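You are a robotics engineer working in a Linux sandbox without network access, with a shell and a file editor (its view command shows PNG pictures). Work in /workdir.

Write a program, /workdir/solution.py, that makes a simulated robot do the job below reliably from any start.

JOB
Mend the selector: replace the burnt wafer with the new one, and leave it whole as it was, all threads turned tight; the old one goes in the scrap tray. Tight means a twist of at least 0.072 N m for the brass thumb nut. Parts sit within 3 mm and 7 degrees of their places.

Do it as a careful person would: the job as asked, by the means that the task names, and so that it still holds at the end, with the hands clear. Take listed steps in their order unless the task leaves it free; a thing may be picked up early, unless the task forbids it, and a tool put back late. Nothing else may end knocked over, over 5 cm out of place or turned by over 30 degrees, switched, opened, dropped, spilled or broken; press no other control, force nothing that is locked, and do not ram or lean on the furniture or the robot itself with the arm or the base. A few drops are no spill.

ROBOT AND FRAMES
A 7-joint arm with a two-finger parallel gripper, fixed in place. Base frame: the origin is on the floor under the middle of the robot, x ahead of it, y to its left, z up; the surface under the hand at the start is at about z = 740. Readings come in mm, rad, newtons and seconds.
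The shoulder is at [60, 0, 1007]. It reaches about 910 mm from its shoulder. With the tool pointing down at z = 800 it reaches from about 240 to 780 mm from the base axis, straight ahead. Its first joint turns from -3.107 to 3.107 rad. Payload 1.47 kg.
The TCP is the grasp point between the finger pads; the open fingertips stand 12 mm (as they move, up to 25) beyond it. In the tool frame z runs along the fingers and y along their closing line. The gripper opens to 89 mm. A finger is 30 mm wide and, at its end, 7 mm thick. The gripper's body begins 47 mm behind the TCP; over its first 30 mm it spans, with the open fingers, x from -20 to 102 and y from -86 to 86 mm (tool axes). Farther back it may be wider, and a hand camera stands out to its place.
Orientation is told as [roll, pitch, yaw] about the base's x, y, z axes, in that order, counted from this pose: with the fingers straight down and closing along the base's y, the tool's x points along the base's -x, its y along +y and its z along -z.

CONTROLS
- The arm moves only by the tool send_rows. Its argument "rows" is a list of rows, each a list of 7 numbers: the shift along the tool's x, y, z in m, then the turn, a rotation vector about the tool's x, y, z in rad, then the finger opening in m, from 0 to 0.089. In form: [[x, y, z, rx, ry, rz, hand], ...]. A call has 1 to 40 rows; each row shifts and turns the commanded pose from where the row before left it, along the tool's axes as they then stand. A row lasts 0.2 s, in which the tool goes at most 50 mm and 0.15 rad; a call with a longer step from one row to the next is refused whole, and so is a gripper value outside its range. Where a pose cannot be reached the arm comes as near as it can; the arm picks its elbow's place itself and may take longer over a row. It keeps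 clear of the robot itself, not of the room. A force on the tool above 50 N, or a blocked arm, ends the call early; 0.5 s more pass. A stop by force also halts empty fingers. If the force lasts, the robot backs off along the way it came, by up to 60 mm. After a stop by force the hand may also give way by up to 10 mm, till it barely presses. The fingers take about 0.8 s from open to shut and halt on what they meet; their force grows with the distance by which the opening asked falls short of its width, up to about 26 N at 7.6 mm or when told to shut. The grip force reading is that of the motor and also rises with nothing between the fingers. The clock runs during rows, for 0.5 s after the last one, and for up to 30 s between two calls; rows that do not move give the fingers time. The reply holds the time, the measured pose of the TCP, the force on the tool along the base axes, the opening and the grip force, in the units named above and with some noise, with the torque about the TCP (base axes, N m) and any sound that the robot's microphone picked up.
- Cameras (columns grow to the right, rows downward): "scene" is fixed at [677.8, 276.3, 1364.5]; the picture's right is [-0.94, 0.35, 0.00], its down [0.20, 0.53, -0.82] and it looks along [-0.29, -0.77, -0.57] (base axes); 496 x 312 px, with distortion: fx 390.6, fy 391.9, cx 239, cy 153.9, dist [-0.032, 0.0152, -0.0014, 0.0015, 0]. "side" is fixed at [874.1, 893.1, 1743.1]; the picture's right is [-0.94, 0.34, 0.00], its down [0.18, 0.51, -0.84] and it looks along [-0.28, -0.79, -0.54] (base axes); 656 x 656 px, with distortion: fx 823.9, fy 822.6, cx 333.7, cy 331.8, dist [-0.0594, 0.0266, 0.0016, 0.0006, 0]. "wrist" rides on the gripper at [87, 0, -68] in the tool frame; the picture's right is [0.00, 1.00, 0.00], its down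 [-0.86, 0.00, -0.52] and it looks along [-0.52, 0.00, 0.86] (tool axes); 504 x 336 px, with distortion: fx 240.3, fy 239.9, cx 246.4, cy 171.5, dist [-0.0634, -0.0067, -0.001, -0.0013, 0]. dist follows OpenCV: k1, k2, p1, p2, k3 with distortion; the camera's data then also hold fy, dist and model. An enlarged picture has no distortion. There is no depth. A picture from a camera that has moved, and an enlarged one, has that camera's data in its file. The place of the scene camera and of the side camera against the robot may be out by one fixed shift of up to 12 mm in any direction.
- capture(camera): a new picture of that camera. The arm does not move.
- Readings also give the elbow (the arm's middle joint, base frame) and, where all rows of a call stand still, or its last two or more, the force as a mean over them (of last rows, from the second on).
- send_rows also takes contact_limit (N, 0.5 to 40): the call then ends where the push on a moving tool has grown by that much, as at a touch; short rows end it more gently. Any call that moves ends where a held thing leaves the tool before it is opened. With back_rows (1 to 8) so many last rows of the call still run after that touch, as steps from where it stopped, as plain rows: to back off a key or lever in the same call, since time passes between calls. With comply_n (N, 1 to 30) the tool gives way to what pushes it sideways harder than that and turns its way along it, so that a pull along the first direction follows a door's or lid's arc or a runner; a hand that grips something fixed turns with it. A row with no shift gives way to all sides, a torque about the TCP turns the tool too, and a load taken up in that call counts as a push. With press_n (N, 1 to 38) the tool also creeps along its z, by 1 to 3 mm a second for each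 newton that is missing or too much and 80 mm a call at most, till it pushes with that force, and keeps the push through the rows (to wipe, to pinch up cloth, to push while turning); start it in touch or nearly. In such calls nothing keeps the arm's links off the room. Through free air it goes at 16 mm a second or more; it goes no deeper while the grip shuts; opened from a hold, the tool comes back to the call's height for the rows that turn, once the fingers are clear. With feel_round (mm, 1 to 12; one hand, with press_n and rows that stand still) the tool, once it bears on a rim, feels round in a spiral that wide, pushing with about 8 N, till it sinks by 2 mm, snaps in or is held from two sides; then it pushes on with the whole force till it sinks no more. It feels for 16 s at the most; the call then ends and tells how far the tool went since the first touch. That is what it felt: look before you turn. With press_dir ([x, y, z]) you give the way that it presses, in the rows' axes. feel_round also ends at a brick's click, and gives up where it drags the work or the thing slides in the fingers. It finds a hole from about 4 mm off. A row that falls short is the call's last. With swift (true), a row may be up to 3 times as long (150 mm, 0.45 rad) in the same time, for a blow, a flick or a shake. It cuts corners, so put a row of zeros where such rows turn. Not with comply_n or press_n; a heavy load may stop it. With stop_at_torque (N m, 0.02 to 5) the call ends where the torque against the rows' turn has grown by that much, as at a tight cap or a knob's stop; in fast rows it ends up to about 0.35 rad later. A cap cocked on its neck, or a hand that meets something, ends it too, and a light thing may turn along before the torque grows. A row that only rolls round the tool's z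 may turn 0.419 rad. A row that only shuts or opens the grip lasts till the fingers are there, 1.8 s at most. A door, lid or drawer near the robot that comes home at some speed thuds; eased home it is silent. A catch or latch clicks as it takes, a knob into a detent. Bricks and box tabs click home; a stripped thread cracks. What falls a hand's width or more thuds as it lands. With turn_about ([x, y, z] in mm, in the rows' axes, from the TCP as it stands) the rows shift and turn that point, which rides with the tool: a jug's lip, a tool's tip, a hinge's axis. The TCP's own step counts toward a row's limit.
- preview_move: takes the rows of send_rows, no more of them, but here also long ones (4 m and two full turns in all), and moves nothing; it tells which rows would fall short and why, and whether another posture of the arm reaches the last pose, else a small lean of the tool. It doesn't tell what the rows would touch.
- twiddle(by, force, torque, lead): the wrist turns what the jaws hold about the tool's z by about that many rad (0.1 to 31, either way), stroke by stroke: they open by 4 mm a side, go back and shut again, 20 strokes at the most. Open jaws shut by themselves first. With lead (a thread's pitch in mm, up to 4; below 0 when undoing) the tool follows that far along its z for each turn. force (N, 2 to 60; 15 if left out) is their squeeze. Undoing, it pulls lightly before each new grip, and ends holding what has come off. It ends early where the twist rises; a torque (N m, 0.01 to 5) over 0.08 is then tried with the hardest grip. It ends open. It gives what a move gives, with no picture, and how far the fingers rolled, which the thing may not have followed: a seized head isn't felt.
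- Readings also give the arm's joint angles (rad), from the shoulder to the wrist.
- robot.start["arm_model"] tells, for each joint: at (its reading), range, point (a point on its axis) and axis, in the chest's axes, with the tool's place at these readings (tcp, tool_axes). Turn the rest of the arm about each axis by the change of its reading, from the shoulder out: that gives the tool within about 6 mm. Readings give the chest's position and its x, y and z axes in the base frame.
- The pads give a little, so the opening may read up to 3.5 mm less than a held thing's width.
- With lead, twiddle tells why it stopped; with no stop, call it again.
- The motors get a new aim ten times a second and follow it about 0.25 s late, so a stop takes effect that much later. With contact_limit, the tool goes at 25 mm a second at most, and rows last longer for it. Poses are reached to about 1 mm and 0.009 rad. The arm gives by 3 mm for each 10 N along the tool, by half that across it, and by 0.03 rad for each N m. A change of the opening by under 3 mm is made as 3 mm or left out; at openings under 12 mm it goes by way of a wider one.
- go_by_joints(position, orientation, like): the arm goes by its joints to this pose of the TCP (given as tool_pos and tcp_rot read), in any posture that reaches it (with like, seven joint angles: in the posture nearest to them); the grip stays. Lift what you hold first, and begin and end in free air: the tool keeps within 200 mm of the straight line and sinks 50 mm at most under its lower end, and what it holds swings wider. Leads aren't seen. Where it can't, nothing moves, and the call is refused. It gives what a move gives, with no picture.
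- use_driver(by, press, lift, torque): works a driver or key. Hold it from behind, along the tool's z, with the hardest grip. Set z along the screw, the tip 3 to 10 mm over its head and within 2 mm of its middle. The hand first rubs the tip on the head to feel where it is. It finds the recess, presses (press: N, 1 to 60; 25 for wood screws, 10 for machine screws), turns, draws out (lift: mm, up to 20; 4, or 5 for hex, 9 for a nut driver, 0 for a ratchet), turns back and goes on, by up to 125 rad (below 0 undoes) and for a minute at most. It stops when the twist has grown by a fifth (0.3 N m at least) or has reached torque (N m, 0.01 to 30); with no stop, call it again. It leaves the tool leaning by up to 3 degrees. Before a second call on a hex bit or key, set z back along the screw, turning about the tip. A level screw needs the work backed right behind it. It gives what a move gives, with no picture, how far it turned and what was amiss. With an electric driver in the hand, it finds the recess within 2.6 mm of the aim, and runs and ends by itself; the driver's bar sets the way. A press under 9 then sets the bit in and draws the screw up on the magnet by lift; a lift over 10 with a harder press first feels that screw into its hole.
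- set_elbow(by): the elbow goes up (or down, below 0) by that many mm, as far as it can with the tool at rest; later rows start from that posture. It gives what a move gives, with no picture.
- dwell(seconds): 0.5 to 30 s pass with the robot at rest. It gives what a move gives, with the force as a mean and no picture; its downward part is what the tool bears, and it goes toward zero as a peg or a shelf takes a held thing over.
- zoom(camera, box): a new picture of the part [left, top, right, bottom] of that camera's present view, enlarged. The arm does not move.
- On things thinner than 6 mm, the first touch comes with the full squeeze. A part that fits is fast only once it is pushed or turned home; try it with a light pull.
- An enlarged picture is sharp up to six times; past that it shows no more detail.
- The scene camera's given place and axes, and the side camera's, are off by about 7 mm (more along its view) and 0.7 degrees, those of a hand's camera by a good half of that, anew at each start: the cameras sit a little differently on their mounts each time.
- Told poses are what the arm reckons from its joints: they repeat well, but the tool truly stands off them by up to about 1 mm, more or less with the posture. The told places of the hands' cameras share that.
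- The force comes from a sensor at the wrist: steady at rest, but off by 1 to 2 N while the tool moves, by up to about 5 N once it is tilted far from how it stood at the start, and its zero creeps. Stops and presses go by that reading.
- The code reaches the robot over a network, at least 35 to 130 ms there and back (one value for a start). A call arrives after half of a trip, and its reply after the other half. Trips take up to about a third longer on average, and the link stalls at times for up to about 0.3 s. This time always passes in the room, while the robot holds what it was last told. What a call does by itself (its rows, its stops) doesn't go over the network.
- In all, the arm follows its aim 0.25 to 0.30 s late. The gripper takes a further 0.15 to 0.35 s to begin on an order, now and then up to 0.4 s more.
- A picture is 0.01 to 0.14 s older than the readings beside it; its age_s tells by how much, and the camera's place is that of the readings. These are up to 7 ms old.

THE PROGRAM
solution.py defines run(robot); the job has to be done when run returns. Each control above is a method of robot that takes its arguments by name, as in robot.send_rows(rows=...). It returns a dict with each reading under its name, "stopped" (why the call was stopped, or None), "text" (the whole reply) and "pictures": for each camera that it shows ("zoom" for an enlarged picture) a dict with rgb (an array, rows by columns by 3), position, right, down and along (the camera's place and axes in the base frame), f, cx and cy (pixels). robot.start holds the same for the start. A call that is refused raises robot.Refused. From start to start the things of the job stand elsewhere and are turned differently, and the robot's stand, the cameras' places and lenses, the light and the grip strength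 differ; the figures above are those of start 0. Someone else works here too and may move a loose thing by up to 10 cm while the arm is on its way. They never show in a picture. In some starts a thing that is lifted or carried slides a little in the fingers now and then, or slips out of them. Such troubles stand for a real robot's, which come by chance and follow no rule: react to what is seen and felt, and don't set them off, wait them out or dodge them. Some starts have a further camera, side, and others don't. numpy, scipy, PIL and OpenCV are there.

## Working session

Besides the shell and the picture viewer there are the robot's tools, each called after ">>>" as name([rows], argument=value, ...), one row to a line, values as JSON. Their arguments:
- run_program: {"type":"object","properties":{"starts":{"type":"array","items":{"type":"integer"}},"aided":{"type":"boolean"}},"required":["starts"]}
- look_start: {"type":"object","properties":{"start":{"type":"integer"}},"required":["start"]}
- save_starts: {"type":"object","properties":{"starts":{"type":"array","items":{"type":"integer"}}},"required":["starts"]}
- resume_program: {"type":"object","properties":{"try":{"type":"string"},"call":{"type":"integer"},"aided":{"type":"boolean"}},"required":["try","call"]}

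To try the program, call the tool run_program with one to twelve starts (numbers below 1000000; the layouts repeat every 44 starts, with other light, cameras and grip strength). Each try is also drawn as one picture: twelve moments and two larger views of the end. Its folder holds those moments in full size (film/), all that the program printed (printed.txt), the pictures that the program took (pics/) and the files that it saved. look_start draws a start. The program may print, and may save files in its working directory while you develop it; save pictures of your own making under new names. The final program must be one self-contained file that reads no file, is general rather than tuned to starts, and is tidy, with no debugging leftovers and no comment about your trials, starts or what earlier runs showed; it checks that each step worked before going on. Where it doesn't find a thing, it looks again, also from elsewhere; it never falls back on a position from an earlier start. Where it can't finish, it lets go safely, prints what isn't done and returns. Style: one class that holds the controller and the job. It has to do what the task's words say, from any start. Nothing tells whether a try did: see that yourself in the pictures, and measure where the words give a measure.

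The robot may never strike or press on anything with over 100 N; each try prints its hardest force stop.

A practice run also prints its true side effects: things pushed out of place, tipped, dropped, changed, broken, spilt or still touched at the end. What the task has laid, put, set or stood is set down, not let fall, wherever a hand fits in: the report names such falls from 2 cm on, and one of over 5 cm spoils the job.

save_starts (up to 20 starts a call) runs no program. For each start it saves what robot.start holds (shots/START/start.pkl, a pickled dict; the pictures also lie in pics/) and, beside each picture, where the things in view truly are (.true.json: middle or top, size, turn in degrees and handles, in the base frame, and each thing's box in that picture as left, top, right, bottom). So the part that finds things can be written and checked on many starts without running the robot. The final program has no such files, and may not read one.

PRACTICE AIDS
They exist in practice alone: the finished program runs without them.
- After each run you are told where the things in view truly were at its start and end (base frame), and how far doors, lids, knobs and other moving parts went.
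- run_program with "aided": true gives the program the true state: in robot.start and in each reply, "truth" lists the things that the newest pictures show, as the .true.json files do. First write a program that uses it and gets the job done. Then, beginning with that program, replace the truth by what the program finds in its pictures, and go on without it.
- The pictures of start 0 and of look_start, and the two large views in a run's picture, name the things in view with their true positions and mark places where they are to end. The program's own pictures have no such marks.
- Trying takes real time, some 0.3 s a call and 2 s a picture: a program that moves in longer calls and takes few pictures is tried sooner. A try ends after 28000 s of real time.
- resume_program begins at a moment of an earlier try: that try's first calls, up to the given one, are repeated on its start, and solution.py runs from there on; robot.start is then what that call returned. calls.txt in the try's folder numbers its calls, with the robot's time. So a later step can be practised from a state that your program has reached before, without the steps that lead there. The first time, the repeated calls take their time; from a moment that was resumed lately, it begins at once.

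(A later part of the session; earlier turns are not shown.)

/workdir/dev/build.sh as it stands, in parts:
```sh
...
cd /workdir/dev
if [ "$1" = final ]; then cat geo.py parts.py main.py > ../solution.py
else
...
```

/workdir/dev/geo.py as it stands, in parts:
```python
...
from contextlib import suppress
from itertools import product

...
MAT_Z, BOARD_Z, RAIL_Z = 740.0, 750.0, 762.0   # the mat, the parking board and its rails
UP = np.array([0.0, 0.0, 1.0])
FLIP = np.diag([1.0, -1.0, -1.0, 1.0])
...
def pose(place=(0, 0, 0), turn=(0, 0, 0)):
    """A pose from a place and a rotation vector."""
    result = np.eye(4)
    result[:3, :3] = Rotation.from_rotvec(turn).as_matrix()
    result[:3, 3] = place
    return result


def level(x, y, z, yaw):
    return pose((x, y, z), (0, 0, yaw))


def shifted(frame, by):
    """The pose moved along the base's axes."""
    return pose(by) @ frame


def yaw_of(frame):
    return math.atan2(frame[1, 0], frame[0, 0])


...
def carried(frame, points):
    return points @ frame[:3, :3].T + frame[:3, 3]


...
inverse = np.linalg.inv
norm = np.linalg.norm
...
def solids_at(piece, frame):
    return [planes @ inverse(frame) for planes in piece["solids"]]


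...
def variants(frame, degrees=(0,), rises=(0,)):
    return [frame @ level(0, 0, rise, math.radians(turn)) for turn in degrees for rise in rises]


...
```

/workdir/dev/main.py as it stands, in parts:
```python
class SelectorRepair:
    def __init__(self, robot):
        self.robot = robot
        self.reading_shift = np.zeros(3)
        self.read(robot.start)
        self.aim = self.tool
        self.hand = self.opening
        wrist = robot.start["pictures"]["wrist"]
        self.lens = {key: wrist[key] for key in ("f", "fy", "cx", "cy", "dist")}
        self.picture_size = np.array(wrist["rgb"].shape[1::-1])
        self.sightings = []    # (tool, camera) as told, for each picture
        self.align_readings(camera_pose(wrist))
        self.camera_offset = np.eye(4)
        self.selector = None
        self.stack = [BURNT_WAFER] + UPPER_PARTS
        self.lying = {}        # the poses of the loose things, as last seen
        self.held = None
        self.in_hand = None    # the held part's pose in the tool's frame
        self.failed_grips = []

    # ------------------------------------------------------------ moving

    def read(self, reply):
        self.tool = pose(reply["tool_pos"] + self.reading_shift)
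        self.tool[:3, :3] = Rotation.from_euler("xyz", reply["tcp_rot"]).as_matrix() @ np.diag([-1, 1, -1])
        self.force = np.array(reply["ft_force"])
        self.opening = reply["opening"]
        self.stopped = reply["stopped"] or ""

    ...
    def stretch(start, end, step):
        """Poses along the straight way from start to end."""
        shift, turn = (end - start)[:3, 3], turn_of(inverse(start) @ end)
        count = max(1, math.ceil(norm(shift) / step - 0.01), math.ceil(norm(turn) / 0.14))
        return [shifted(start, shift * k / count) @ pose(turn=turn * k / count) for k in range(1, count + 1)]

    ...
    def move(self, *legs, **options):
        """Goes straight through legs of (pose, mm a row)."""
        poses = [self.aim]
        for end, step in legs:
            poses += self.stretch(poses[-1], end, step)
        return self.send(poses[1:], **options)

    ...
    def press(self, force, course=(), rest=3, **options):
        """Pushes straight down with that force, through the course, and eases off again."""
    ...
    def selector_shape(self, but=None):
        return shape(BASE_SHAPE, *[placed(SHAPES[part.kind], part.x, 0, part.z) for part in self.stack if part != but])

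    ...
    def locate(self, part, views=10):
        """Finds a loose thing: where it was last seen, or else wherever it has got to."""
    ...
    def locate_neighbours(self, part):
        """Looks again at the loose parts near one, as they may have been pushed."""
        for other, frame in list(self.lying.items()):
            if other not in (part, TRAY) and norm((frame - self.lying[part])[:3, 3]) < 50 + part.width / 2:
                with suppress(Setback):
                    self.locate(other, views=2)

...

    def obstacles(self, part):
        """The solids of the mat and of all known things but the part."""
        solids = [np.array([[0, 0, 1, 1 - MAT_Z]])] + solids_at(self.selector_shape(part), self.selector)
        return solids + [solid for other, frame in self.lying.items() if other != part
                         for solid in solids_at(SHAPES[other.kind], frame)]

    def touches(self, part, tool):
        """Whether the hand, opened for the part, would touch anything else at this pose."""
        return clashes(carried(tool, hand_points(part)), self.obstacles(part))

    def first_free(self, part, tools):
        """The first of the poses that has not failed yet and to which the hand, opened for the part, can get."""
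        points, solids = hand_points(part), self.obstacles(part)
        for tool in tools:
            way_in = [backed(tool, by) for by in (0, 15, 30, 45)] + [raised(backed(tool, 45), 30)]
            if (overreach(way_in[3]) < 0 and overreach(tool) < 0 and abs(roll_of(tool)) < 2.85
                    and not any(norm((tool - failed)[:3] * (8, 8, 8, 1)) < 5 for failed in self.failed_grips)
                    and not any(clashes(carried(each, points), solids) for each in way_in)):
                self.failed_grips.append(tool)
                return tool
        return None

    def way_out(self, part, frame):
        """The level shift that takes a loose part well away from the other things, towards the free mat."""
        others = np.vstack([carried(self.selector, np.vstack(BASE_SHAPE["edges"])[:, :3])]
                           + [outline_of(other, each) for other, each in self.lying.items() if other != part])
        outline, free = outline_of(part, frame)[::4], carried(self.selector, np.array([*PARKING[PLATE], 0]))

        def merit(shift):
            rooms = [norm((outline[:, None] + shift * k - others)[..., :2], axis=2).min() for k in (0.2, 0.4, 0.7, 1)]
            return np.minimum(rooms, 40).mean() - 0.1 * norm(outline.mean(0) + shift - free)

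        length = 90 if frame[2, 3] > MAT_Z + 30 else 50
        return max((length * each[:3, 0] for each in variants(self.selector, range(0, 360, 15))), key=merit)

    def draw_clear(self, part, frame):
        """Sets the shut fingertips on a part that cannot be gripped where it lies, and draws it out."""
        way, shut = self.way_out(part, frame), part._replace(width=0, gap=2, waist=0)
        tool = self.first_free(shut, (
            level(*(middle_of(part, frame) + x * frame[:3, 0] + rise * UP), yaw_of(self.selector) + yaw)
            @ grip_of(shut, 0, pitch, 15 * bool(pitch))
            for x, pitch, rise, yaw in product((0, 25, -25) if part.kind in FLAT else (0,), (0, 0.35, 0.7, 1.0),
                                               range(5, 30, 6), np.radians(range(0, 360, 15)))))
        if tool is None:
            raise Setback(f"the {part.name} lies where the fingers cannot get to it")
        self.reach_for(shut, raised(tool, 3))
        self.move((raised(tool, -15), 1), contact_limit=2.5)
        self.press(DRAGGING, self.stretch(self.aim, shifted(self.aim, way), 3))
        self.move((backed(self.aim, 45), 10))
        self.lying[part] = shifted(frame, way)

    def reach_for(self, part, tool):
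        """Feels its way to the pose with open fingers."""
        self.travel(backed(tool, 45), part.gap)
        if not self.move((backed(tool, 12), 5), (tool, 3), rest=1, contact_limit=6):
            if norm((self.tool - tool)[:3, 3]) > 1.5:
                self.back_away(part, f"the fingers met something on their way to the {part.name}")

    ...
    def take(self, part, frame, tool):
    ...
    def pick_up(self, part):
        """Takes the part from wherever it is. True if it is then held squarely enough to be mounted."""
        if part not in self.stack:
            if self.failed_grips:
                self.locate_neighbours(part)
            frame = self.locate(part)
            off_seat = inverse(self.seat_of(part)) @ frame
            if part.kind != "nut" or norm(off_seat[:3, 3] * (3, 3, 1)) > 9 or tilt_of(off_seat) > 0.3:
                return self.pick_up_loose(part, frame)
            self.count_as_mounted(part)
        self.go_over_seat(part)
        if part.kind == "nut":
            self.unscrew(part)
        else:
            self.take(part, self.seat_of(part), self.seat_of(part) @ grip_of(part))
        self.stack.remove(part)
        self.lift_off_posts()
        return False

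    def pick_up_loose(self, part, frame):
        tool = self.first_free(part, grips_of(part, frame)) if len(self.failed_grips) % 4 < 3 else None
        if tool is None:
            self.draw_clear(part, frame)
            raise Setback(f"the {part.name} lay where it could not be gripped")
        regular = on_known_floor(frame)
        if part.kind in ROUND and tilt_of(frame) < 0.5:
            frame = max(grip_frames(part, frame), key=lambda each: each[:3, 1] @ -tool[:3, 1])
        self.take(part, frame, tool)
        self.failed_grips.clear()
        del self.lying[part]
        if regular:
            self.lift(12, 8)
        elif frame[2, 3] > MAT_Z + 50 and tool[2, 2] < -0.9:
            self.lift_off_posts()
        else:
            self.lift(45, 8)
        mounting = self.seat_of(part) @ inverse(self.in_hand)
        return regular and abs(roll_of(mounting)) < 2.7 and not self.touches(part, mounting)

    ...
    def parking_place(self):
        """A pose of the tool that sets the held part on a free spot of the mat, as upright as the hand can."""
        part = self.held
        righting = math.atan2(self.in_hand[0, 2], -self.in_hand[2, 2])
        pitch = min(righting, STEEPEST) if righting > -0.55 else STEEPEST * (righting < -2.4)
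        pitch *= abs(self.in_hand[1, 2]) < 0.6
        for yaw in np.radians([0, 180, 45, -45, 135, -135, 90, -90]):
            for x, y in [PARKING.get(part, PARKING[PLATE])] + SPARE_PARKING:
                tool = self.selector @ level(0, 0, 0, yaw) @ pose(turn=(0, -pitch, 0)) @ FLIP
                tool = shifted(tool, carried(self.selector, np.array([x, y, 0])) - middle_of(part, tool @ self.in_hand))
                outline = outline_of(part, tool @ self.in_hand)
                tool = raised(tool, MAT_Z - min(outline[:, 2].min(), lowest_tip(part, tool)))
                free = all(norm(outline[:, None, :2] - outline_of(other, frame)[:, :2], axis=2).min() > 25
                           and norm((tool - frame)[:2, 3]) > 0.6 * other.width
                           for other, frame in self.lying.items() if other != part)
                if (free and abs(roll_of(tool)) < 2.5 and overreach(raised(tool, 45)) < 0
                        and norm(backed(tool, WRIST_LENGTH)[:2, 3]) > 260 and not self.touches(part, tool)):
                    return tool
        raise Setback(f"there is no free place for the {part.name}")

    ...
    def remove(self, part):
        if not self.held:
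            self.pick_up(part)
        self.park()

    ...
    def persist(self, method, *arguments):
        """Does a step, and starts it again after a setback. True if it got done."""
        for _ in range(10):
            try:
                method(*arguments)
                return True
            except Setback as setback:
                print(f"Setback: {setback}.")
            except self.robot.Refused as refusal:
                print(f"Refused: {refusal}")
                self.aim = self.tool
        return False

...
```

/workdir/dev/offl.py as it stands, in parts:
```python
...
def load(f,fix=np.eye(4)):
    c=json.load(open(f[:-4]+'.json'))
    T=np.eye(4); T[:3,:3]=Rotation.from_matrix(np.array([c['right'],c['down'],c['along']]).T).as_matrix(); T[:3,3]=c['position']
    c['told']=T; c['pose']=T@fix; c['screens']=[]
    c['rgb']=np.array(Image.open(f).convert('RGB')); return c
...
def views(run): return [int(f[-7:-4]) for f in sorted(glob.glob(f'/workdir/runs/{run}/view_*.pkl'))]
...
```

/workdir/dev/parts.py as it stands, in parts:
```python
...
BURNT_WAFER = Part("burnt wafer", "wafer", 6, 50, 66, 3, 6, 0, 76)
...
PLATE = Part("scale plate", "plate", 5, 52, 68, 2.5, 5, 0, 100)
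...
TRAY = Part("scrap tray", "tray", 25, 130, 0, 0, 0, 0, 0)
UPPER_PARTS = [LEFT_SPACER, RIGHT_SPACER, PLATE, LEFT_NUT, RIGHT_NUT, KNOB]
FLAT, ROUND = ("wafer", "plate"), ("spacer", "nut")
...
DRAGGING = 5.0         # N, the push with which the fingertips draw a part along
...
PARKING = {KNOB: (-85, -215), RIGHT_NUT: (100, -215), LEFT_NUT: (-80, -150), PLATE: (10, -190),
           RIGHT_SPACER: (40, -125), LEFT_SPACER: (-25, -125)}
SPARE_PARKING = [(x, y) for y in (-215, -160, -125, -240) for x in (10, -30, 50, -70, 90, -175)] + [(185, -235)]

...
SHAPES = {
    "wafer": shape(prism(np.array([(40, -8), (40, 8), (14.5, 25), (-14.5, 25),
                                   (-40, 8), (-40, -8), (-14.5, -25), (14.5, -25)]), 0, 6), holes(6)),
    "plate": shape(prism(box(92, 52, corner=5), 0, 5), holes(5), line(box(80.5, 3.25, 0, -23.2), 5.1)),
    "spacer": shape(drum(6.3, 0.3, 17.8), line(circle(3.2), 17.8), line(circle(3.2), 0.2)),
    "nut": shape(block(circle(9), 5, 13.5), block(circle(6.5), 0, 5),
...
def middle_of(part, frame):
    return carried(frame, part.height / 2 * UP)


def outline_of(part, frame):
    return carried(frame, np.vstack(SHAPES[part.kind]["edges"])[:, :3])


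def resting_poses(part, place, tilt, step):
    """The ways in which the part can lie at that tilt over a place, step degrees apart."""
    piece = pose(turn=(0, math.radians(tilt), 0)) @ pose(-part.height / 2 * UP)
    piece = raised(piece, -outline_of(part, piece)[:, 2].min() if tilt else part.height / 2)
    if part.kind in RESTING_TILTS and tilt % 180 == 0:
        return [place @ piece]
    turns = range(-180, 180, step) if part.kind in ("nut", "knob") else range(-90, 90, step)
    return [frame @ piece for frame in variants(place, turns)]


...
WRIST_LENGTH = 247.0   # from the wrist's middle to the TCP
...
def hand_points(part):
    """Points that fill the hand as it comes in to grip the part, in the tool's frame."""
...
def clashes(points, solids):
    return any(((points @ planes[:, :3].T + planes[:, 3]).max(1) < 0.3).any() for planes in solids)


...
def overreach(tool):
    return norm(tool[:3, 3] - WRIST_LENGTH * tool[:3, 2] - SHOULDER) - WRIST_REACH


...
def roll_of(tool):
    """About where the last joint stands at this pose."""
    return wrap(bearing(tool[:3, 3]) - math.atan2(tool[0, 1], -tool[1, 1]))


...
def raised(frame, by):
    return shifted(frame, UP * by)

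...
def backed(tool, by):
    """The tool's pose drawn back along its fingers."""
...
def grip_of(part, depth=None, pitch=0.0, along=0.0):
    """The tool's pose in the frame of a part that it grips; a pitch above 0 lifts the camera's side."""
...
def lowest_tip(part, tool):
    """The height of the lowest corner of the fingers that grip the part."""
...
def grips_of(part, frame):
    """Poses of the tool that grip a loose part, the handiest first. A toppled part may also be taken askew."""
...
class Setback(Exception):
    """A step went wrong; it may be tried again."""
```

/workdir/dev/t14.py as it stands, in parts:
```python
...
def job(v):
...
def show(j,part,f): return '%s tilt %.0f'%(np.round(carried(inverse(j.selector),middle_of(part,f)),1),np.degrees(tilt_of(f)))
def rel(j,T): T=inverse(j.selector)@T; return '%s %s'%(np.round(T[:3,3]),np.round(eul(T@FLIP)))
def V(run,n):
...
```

View /workdir/m1.png

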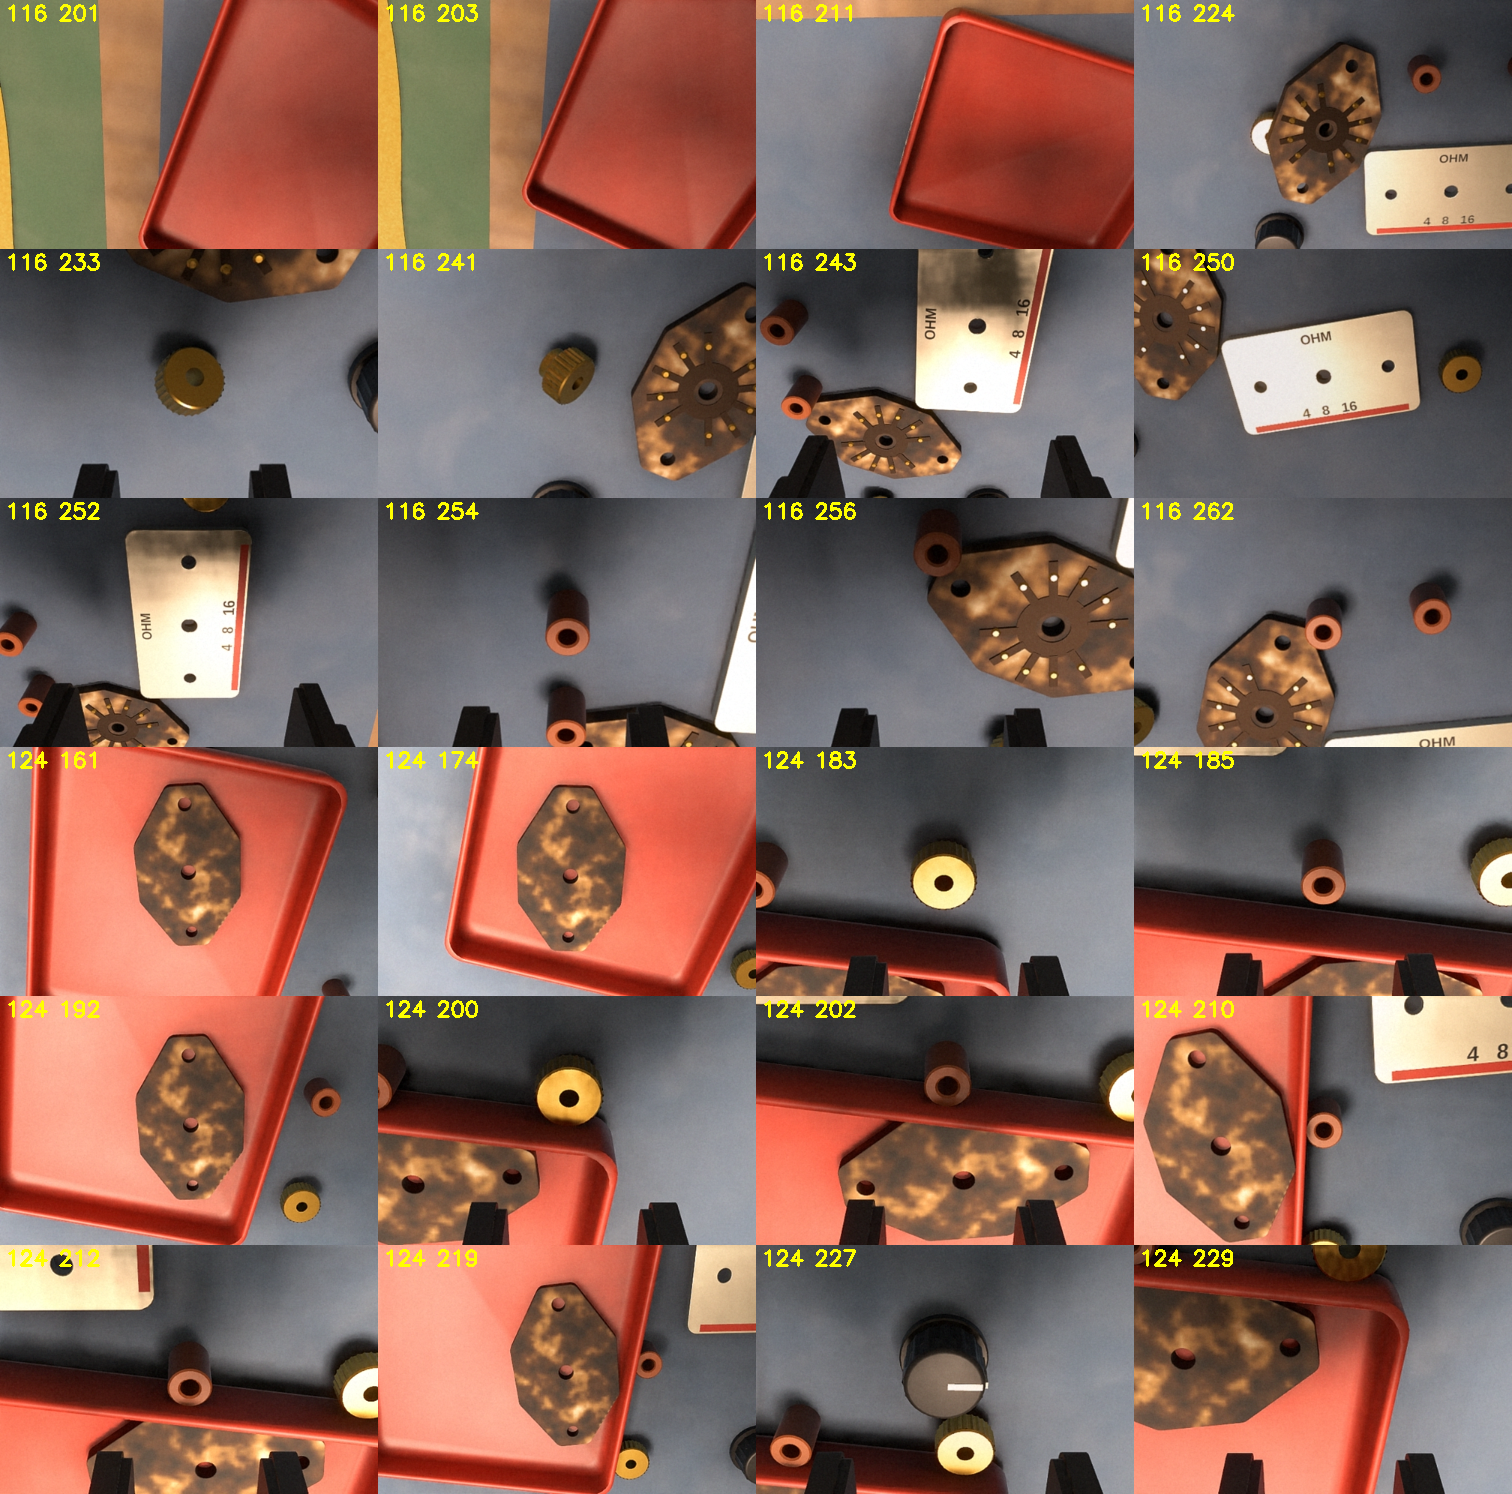

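```bash
cd /workdir/dev; python3 - <<'E'
def sub(f,a,b):
    s=open(f).read(); assert s.count(a)==1,(f,a); open(f,'w').write(s.replace(a,b))
s=open('main.py').read()
a=s.index('    def obstacles('); b=s.index('    def draw_clear(')
s=s[:a]+'''    def obstacles(self, part):
        """The solids of the mat and of all known things but the part."""
        solids = [np.array([[0, 0, 1, 1 - MAT_Z]])] + solids_at(self.selector_shape(part), self.selector)
        return solids + [solid for other, frame in self.lying.items() if other != part
                         for solid in solids_at(SHAPES[other.kind], frame)]

    def touches(self, part, tool):
        """Whether the hand, opened for the part, would touch anything else at this pose."""
        return clashes(carried(tool, hand_points(part)), self.obstacles(part))

    def first_free(self, part, tools):
        """The first of the poses that has not failed yet and to which the hand, opened for the part, can get."""
        points, solids = hand_points(part), self.obstacles(part)
        for tool in tools:
            way_in = [backed(tool, by) for by in (0, 15, 30, 45)] + [raised(backed(tool, 45), 30)]
            if (overreach(way_in[3]) < 0 and overreach(tool) < 0 and abs(roll_of(tool)) < 2.85
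                    and not any(norm((tool - failed)[:3] * (8, 8, 8, 1)) < 5 for failed in self.failed_grips)
                    and not any(clashes(carried(each, points), solids) for each in way_in)):
                return tool
        return None

    def way_out(self, part, frame):
        """A short level shift that meets as little as can be, and after which the part can be gripped."""
        outline, middle = outline_of(part, frame), middle_of(part, frame)
        rest = level(*middle[:2], outline[:, 2].min(), yaw_of(frame)) if part.kind in FLAT else frame
        things = [(200, solids_at(self.selector_shape(part), self.selector))]
        things += [(200 if other is TRAY else 60, solids_at(SHAPES[other.kind], each))
                   for other, each in self.lying.items() if other != part]

        def cost(shift):
            way = np.vstack([outline[::3] + UP + shift * k for k in np.linspace(1, 8 / norm(shift), 9)])
            x, y, _ = carried(inverse(self.selector), middle + shift)
            return (norm(shift) + sum(price for price, solids in things if clashes(way, solids))
                    + 4 * max(0, -250 - y, abs(x) - 240, y - 100))

        shifts = sorted((length * each[:3, 0] for length in (20, 35, 50, 70, 95)
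                         for each in variants(self.selector, range(0, 360, 15))), key=cost)
        for shift in shifts:
            ends = [shifted(rest, shift * k) for k in (1 - 8 / norm(shift), 1)]
            if (not clashes(outline_of(part, ends[0]) + UP, self.obstacles(part))
                    and all(self.first_free(part, islice(grips_of(part, end), 30)) is not None for end in ends)):
                return shift
        return shifts[0]

'''+s[b:]
open('main.py','w').write(s)
sub('geo.py','from itertools import product','from itertools import islice, product')
sub('main.py','''        self.reach_for(shut, raised(tool, 3))
        self.move((raised(tool, -15), 1), contact_limit=2.5)
        self.press(DRAGGING, self.stretch(self.aim, shifted(self.aim, way), 3))
        self.move((backed(self.aim, 45), 10))
        self.lying[part] = shifted(frame, way)
''','''        self.failed_grips.append(tool)
        self.reach_for(shut, raised(tool, 3))
        self.move((raised(tool, -25), 1), contact_limit=2.5)
        if lowest_tip(shut, self.tool) > outline_of(part, frame)[:, 2].min() + 2.5:
            self.press(DRAGGING, self.stretch(self.aim, shifted(self.aim, way), 3))
            self.lying[part] = shifted(frame, way)
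        self.move((backed(self.aim, 45), 10))
''')
sub('main.py','''        self.take(part, frame, tool)
        self.failed_grips.clear()
''','''        self.failed_grips.append(tool)
        self.take(part, frame, tool)
        self.failed_grips.clear()
''')
sub('main.py','''            if self.failed_grips:
                self.locate_neighbours(part)
            frame = self.locate(part)
''','''            frame = self.locate(part)
            if self.had_setback:
                self.locate_neighbours(part)
''')
sub('main.py','''        """Looks again at the loose parts near one, as they may have been pushed."""
        for other, frame in list(self.lying.items()):
            if other not in (part, TRAY) and norm((frame - self.lying[part])[:3, 3]) < 50 + part.width / 2:
''','''        """Looks again at the loose things near a part, as they may have been pushed."""
        for other, frame in list(self.lying.items()):
            if other != part and room_between(part, self.lying[part], other, frame) < 23:
''')
sub('main.py','''                outline = outline_of(part, tool @ self.in_hand)
                tool = raised(tool, MAT_Z - min(outline[:, 2].min(), lowest_tip(part, tool)))
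                free = all(norm(outline[:, None, :2] - outline_of(other, frame)[:, :2], axis=2).min() > 25
                           and norm((tool - frame)[:2, 3]) > 0.6 * other.width
                           for other, frame in self.lying.items() if other != part)
''','''                lowest = min(outline_of(part, tool @ self.in_hand)[:, 2].min(), lowest_tip(part, tool))
                tool = raised(tool, MAT_Z - lowest)
                free = all(room_between(part, tool @ self.in_hand, other, frame) > 25
                           for other, frame in self.lying.items() if other != part)
''')
sub('parts.py','''def resting_poses(''','''def room_between(part, frame, other, other_frame):
    """The gap between two things as seen from above; none if the first lies amid the second."""
    if norm((frame - other_frame)[:2, 3]) < 0.6 * other.width:
        return 0.0
    return norm(outline_of(part, frame)[:, None, :2] - outline_of(other, other_frame)[:, :2], axis=2).min()


def resting_poses(''')
sub('main.py','''        self.failed_grips = []
''','''        self.failed_grips = []
        self.had_setback = False
''')
sub('main.py','''        for _ in range(10):
            try:
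''','''        for attempt in range(10):
            self.had_setback = attempt > 0
            try:
''')
E
cat > t18.py <<'E'
from t14 import *
def t(run,n,part,fr=None):
    v,j=V(run,n); 
    if fr is not None: fr=j.selector@level(*fr[:3],math.radians(fr[3]))@pose(turn=(math.radians(fr[4]),0,0))
    else: fr=j.lying[part]
    if part in j.stack: j.stack.remove(part)
    t0=time.time(); g=j.first_free(part,grips_of(part,fr)); t1=time.time()
    print(run,n,part.name,show(j,part,fr),'grip',None if g is None else rel(j,g),'%.1fs'%(t1-t0),'way',np.round(j.selector[:3,:3].T@j.way_out(part,fr)),'%.1fs'%(time.time()-t1), [(o.name[:9],np.round((inverse(j.selector)@f)[:2,3]).tolist()) for o,f in j.lying.items() if o!=part and room_between(part,fr,o,f)<30])
t('031_start116',224,BURNT_WAFER,(-55,-146,8,65,-18))
t('031_start116',224,BURNT_WAFER,(-55,-146,8,65,18))
t('031_start116',281,BURNT_WAFER,(-29,-158,0,65,0))
t('031_start116',273,BURNT_WAFER)
t('031_start116',294,BURNT_WAFER)
t('031_start116',314,BURNT_WAFER)
t('031_start124',161,BURNT_WAFER,(-156,-92,4,-84,0))
t('031_start124',161,BURNT_WAFER,(-130,-60,4,-84,0))
t('026_start126',views('026_start126')[-1],PLATE)
t('031_start120',views('031_start120')[14],PLATE,(3,-85,0,3,0))
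t('031_start120',views('031_start120')[14],PLATE,(3,-72,17,3,40))
t('031_start120',views('031_start120')[14],PLATE,(3,-40,55,3,60))
E
python3 t18.py
```

```text
031_start116 224 burnt wafer [ -55.8 -145.6   10.9] tilt 18 grip None 0.0s way [-19.   5.   0.] 0.6s [('knob', [-86.0, -214.0]), ('left thum', [-81.0, -150.0]), ('scale pla', [9.0, -190.0]), ('left spac', [-25.0, -125.0])]
031_start116 224 burnt wafer [ -54.2 -146.4   10.9] tilt 18 grip None 0.0s way [-17.  10.   0.] 1.2s [('knob', [-86.0, -214.0]), ('left thum', [-81.0, -150.0]), ('scale pla', [9.0, -190.0]), ('left spac', [-25.0, -125.0])]
031_start116 281 burnt wafer [ -29. -158.    3.] tilt 0 grip None 0.5s way [-10.  17.   0.] 0.5s [('knob', [-86.0, -214.0]), ('left thum', [-88.0, -147.0]), ('scale pla', [35.0, -204.0]), ('left spac', [1.0, -124.0])]
031_start116 273 burnt wafer [ -12.  -171.4   10.8] tilt 18 grip None 0.0s way [-61.  35.   0.] 1.4s [('scale pla', [35.0, -204.0]), ('right spa', [39.0, -125.0]), ('left spac', [1.0, -124.0])]
031_start116 294 burnt wafer [   6.  -194.1    3. ] tilt 0 grip None 1.0s way [-25.  25.   0.] 7.2s [('scale pla', [72.0, -229.0]), ('left spac', [2.0, -123.0])]
031_start116 314 burnt wafer [ -44.1 -177.6    3. ] tilt 0 grip None 0.4s way [19.  5.  0.] 0.4s [('knob', [-86.0, -214.0]), ('left thum', [-88.0, -147.0]), ('left spac', [2.0, -123.0])]
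031_start124 161 burnt wafer [-156.  -92.    7.] tilt 0 grip None 0.1s way [-14. -14.   0.] 1.2s [('scrap tra', [-165.0, -110.0])]
031_start124 161 burnt wafer [-130.  -60.    7.] tilt 0 grip None 0.0s way [-35. -35.   0.] 0.6s [('scrap tra', [-165.0, -110.0])]
026_start126 107 scale plate [   2.6 -100.9    2.5] tilt 0 grip None 0.0s way [-48. -82.   0.] 0.6s [('knob', [60.0, -135.0]), ('right thu', [-0.0, -134.0]), ('left thum', [-60.0, -134.0])]
031_start120 55 scale plate [  3.  -85.    2.5] tilt 0 grip None 0.0s way [-35. -35.   0.] 0.8s [('right thu', [59.0, -84.0])]
031_start120 55 scale plate [  3.1 -73.6  18.9] tilt 40 grip None 0.1s way [ -0. -50.   0.] 0.7s [('right thu', [59.0, -84.0])]
031_start120 55 scale plate [  3.1 -42.2  56.3] tilt 60 grip [  4. -57.  65.] [ -60.    0. -177.] 0.1s way [-35. -61.   0.] 0.5s [('right thu', [59.0, -84.0])]
```

```bash
cd /workdir/dev; python3 - <<'E'
def sub(f,a,b):
    s=open(f).read(); assert s.count(a)==1,(f,a); open(f,'w').write(s.replace(a,b))
sub('main.py','''            if (not clashes(outline_of(part, ends[0]) + UP, self.obstacles(part))
''','''            under = any(norm((ends[0] - each)[:2, 3]) < 0.6 * part.width
                        for other, each in self.lying.items() if other not in (part, TRAY))
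            if (not (under or clashes(outline_of(part, ends[0]) + UP, self.obstacles(part)))
''')
s=open('parts.py').read(); a=s.index('SPARE_PARKING ='); b=s.index('\n',a)
open('parts.py','w').write(s[:a]+'''PARKING_AREA = [(x, y) for x in range(-185, 196, 10) for y in range(-245, -124, 10) if x < 60 or y < -210]'''+s[b:])
s=open('main.py').read(); a=s.index('        for yaw in np.radians([0, 180, 45'); b=s.index('        raise Setback(f"there is no free place')
s=s[:a]+'''        own = PARKING.get(part, PARKING[PLATE])
        taken = {other: self.selector @ pose((*place, 0)) for other, place in PARKING.items() if other in self.stack}
        taken.update(self.lying)
        for yaw in np.radians([0, 180, 45, -45, 135, -135, 90, -90]):
            stand = self.selector @ level(0, 0, 0, yaw) @ pose(turn=(0, -pitch, 0)) @ FLIP
            stand = shifted(stand, -middle_of(part, stand @ self.in_hand) * (1, 1, 0))
            stand = raised(stand, -min(outline_of(part, stand @ self.in_hand)[:, 2].min(), lowest_tip(part, stand)))
            for place in [own] + sorted(PARKING_AREA, key=lambda place: math.dist(place, own)):
                tool = shifted(stand, carried(self.selector, np.array([*place, 0])))
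                if (abs(roll_of(tool)) < 2.5 and overreach(raised(tool, 45)) < 0
                        and norm(backed(tool, WRIST_LENGTH)[:2, 3]) > 260
                        and all(room_between(part, tool @ self.in_hand, other, frame) > 23
                                for other, frame in taken.items() if other != part)
                        and not self.touches(part, tool)):
                    return tool
'''+s[b:]
open('main.py','w').write(s)
E
cat > t17.py <<'E'
from t14 import *
for run in sorted(glob.glob('/workdir/runs/02[26]_start1*')):
    run=run.split('/')[-1]
    if not views(run): continue
    v=pickle.load(open(f'/workdir/runs/{run}/view_{views(run)[-1]:03d}.pkl','rb')); j=job(v)
    j.lying={TRAY:j.lying[TRAY]}; j.stack=[BURNT_WAFER]+UPPER_PARTS; out=[]; t0=time.time()
    for p in UPPER_PARTS[::-1]+[BURNT_WAFER]:
        j.stack.remove(p); j.held=p; j.in_hand=inverse(grip_of(p)); t=j.parking_place(); j.lying[p]=t@j.in_hand; out.append(np.round((inverse(j.selector)@t)[:2,3]).astype(int).tolist())
    ok=[]
    for p in [BURNT_WAFER]+UPPER_PARTS:
        j.failed_grips=[]; t=j.first_free(p,grips_of(p,j.lying[p])); ok.append(t is not None and np.allclose(t,j.lying[p]@grip_of(p),atol=3.5)); del j.lying[p]; j.stack.append(p)
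    print(run,np.round((inverse(j.selector)@j.lying[TRAY])[:2,3]),out,all(ok),'%.1fs'%(time.time()-t0))
E
python3 t17.py; python3 t18.py | cut -c1-120 | head -4
```

```text
022_start100 [-200.  -68.] [[-85, -215], [100, -215], [-80, -150], [10, -190], [40, -125], [-25, -125], [165, -245]] True 1.5s
022_start101 [-215.  -76.] [[-85, -215], [100, -215], [-80, -150], [10, -190], [40, -125], [-25, -125], [165, -245]] True 1.4s
022_start102 [-234.   16.] [[-85, -215], [100, -215], [-80, -150], [10, -190], [40, -125], [-25, -125], [165, -245]] True 1.5s
022_start103 [-199.  -57.] [[-85, -215], [100, -215], [-80, -150], [10, -190], [40, -125], [-25, -125], [165, -245]] True 1.4s
022_start104 [-202.   43.] [[-85, -215], [100, -215], [-80, -150], [10, -190], [40, -125], [-25, -125], [165, -245]] True 1.4s
022_start105 [-207.   56.] [[-85, -215], [100, -215], [-80, -150], [10, -190], [40, -125], [-25, -125], [165, -245]] True 1.5s
022_start106 [-174.  109.] [[-85, -215], [100, -215], [-80, -150], [10, -190], [40, -125], [-25, -125], [165, -245]] True 1.5s
022_start107 [-199.  -37.] [[-85, -215], [100, -215], [-80, -150], [10, -190], [40, -125], [-25, -125], [165, -245]] True 1.5s
022_start108 [-223.  -62.] [[-85, -215], [100, -215], [-80, -150], [10, -190], [40, -125], [-25, -125], [165, -245]] True 1.4s
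022_start109 [-186.  -84.] [[-85, -215], [100, -215], [-80, -150], [10, -190], [40, -125], [-25, -125], [165, -245]] True 1.3s
022_start110 [-214.   23.] [[-85, -215], [100, -215], [-80, -150], [10, -190], [40, -125], [-25, -125], [165, -245]] True 1.4s
022_start111 [-186.  -37.] [[-85, -215], [100, -215], [-80, -150], [10, -190], [40, -125], [-25, -125], [165, -245]] True 1.4s
026_start116 [-213.   56.] [[-85, -215], [100, -215], [-80, -150], [10, -190], [40, -125], [-25, -125], [165, -245]] True 1.5s
026_start117 [-233.  -21.] [[-85, -215], [100, -215], [-80, -150], [10, -190], [40, -125], [-25, -125], [165, -245]] True 1.4s
026_start118 [-224.   38.] [[-85, -215], [100, -215], [-80, -150], [10, -190], [40, -125], [-25, -125], [165, -245]] True 1.5s
026_start119 [-229.  -45.] [[-85, -215], [100, -215], [-80, -150], [10, -190], [40, -125], [-25, -125], [165, -245]] True 1.4s
026_start120 [-191.  -13.] [[-85, -215], [100, -215], [-80, -150], [10, -190], [40, -125], [-25, -125], [165, -245]] True 1.4s
026_start121 [-237.   63.] [[-85, -215], [100, -215], [-80, -150], [10, -190], [40, -125], [-25, -125], [165, -245]] True 1.4s
026_start122 [-219.   88.] [[-85, -215], [100, -215], [-80, -150], [10, -190], [40, -125], [-25, -125], [165, -245]] True 1.4s
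026_start123 [-192.  -59.] [[-85, -215], [100, -215], [-80, -150], [10, -190], [40, -125], [-25, -125], [165, -245]] True 1.4s
026_start124 [-165. -111.] [[-85, -215], [100, -215], [-65, -145], [10, -190], [40, -125], [-25, -125], [165, -245]] True 1.3s
026_start125 [-228.  -29.] [[-85, -215], [100, -215], [-80, -150], [10, -190], [40, -125], [-25, -125], [165, -245]] True 1.5s
026_start126 [-212.   73.] [[-85, -215], [100, -215], [-80, -150], [10, -190], [40, -125], [-25, -125], [165, -245]] True 1.5s
026_start127 [-216.   74.] [[-85, -215], [100, -215], [-80, -150], [10, -190], [40, -125], [-25, -125], [165, -245]] True 1.5s
031_start116 224 burnt wafer [ -55.8 -145.6   10.9] tilt 18 grip None 0.0s way [-61.  35.   0.] 0.3s [('knob', [-86.0, -
031_start116 224 burnt wafer [ -54.2 -146.4   10.9] tilt 18 grip None 0.0s way [-49.  49.   0.] 0.2s [('knob', [-86.0, -
031_start116 281 burnt wafer [ -29. -158.    3.] tilt 0 grip None 0.4s way [-10.  17.   0.] 0.4s [('knob', [-86.0, -214.
031_start116 273 burnt wafer [ -12.  -171.4   10.8] tilt 18 grip None 0.0s way [-25.  25.   0.] 1.3s [('scale pla', [35.
```

```bash
cd /workdir/dev && cat build.sh && ./build.sh final && wc -l ../solution.py && python3 -c "import ast;ast.parse(open('/workdir/solution.py').read())" && grep -n "STOP\|DROP\|hooks" ../solution.py | head
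```

```text
#!/bin/bash
# build.sh final | dev [STOP] [RUN CALL]
cd /workdir/dev
if [ "$1" = final ]; then cat geo.py parts.py main.py > ../solution.py
else
  R=${3:-None}
  (cat geo.py parts.py main.py; echo; echo "STOP = ${2:-99}; RESUME = $R; DROPS = ${DROPS:-0}; DROP_STEPS = ${DROP_STEPS:-[1,2,3,4,5,6,7,8,9,10,11,12,13,15]}; TUMBLE = ${TUMBLE:-0}; LIMIT = ${LIMIT:-2100}"; cat hooks.py; [ -f extra.py ] && cat extra.py) > ../solution.py
fi
python3 -m py_compile ../solution.py && echo built
built
1401 ../solution.py
```

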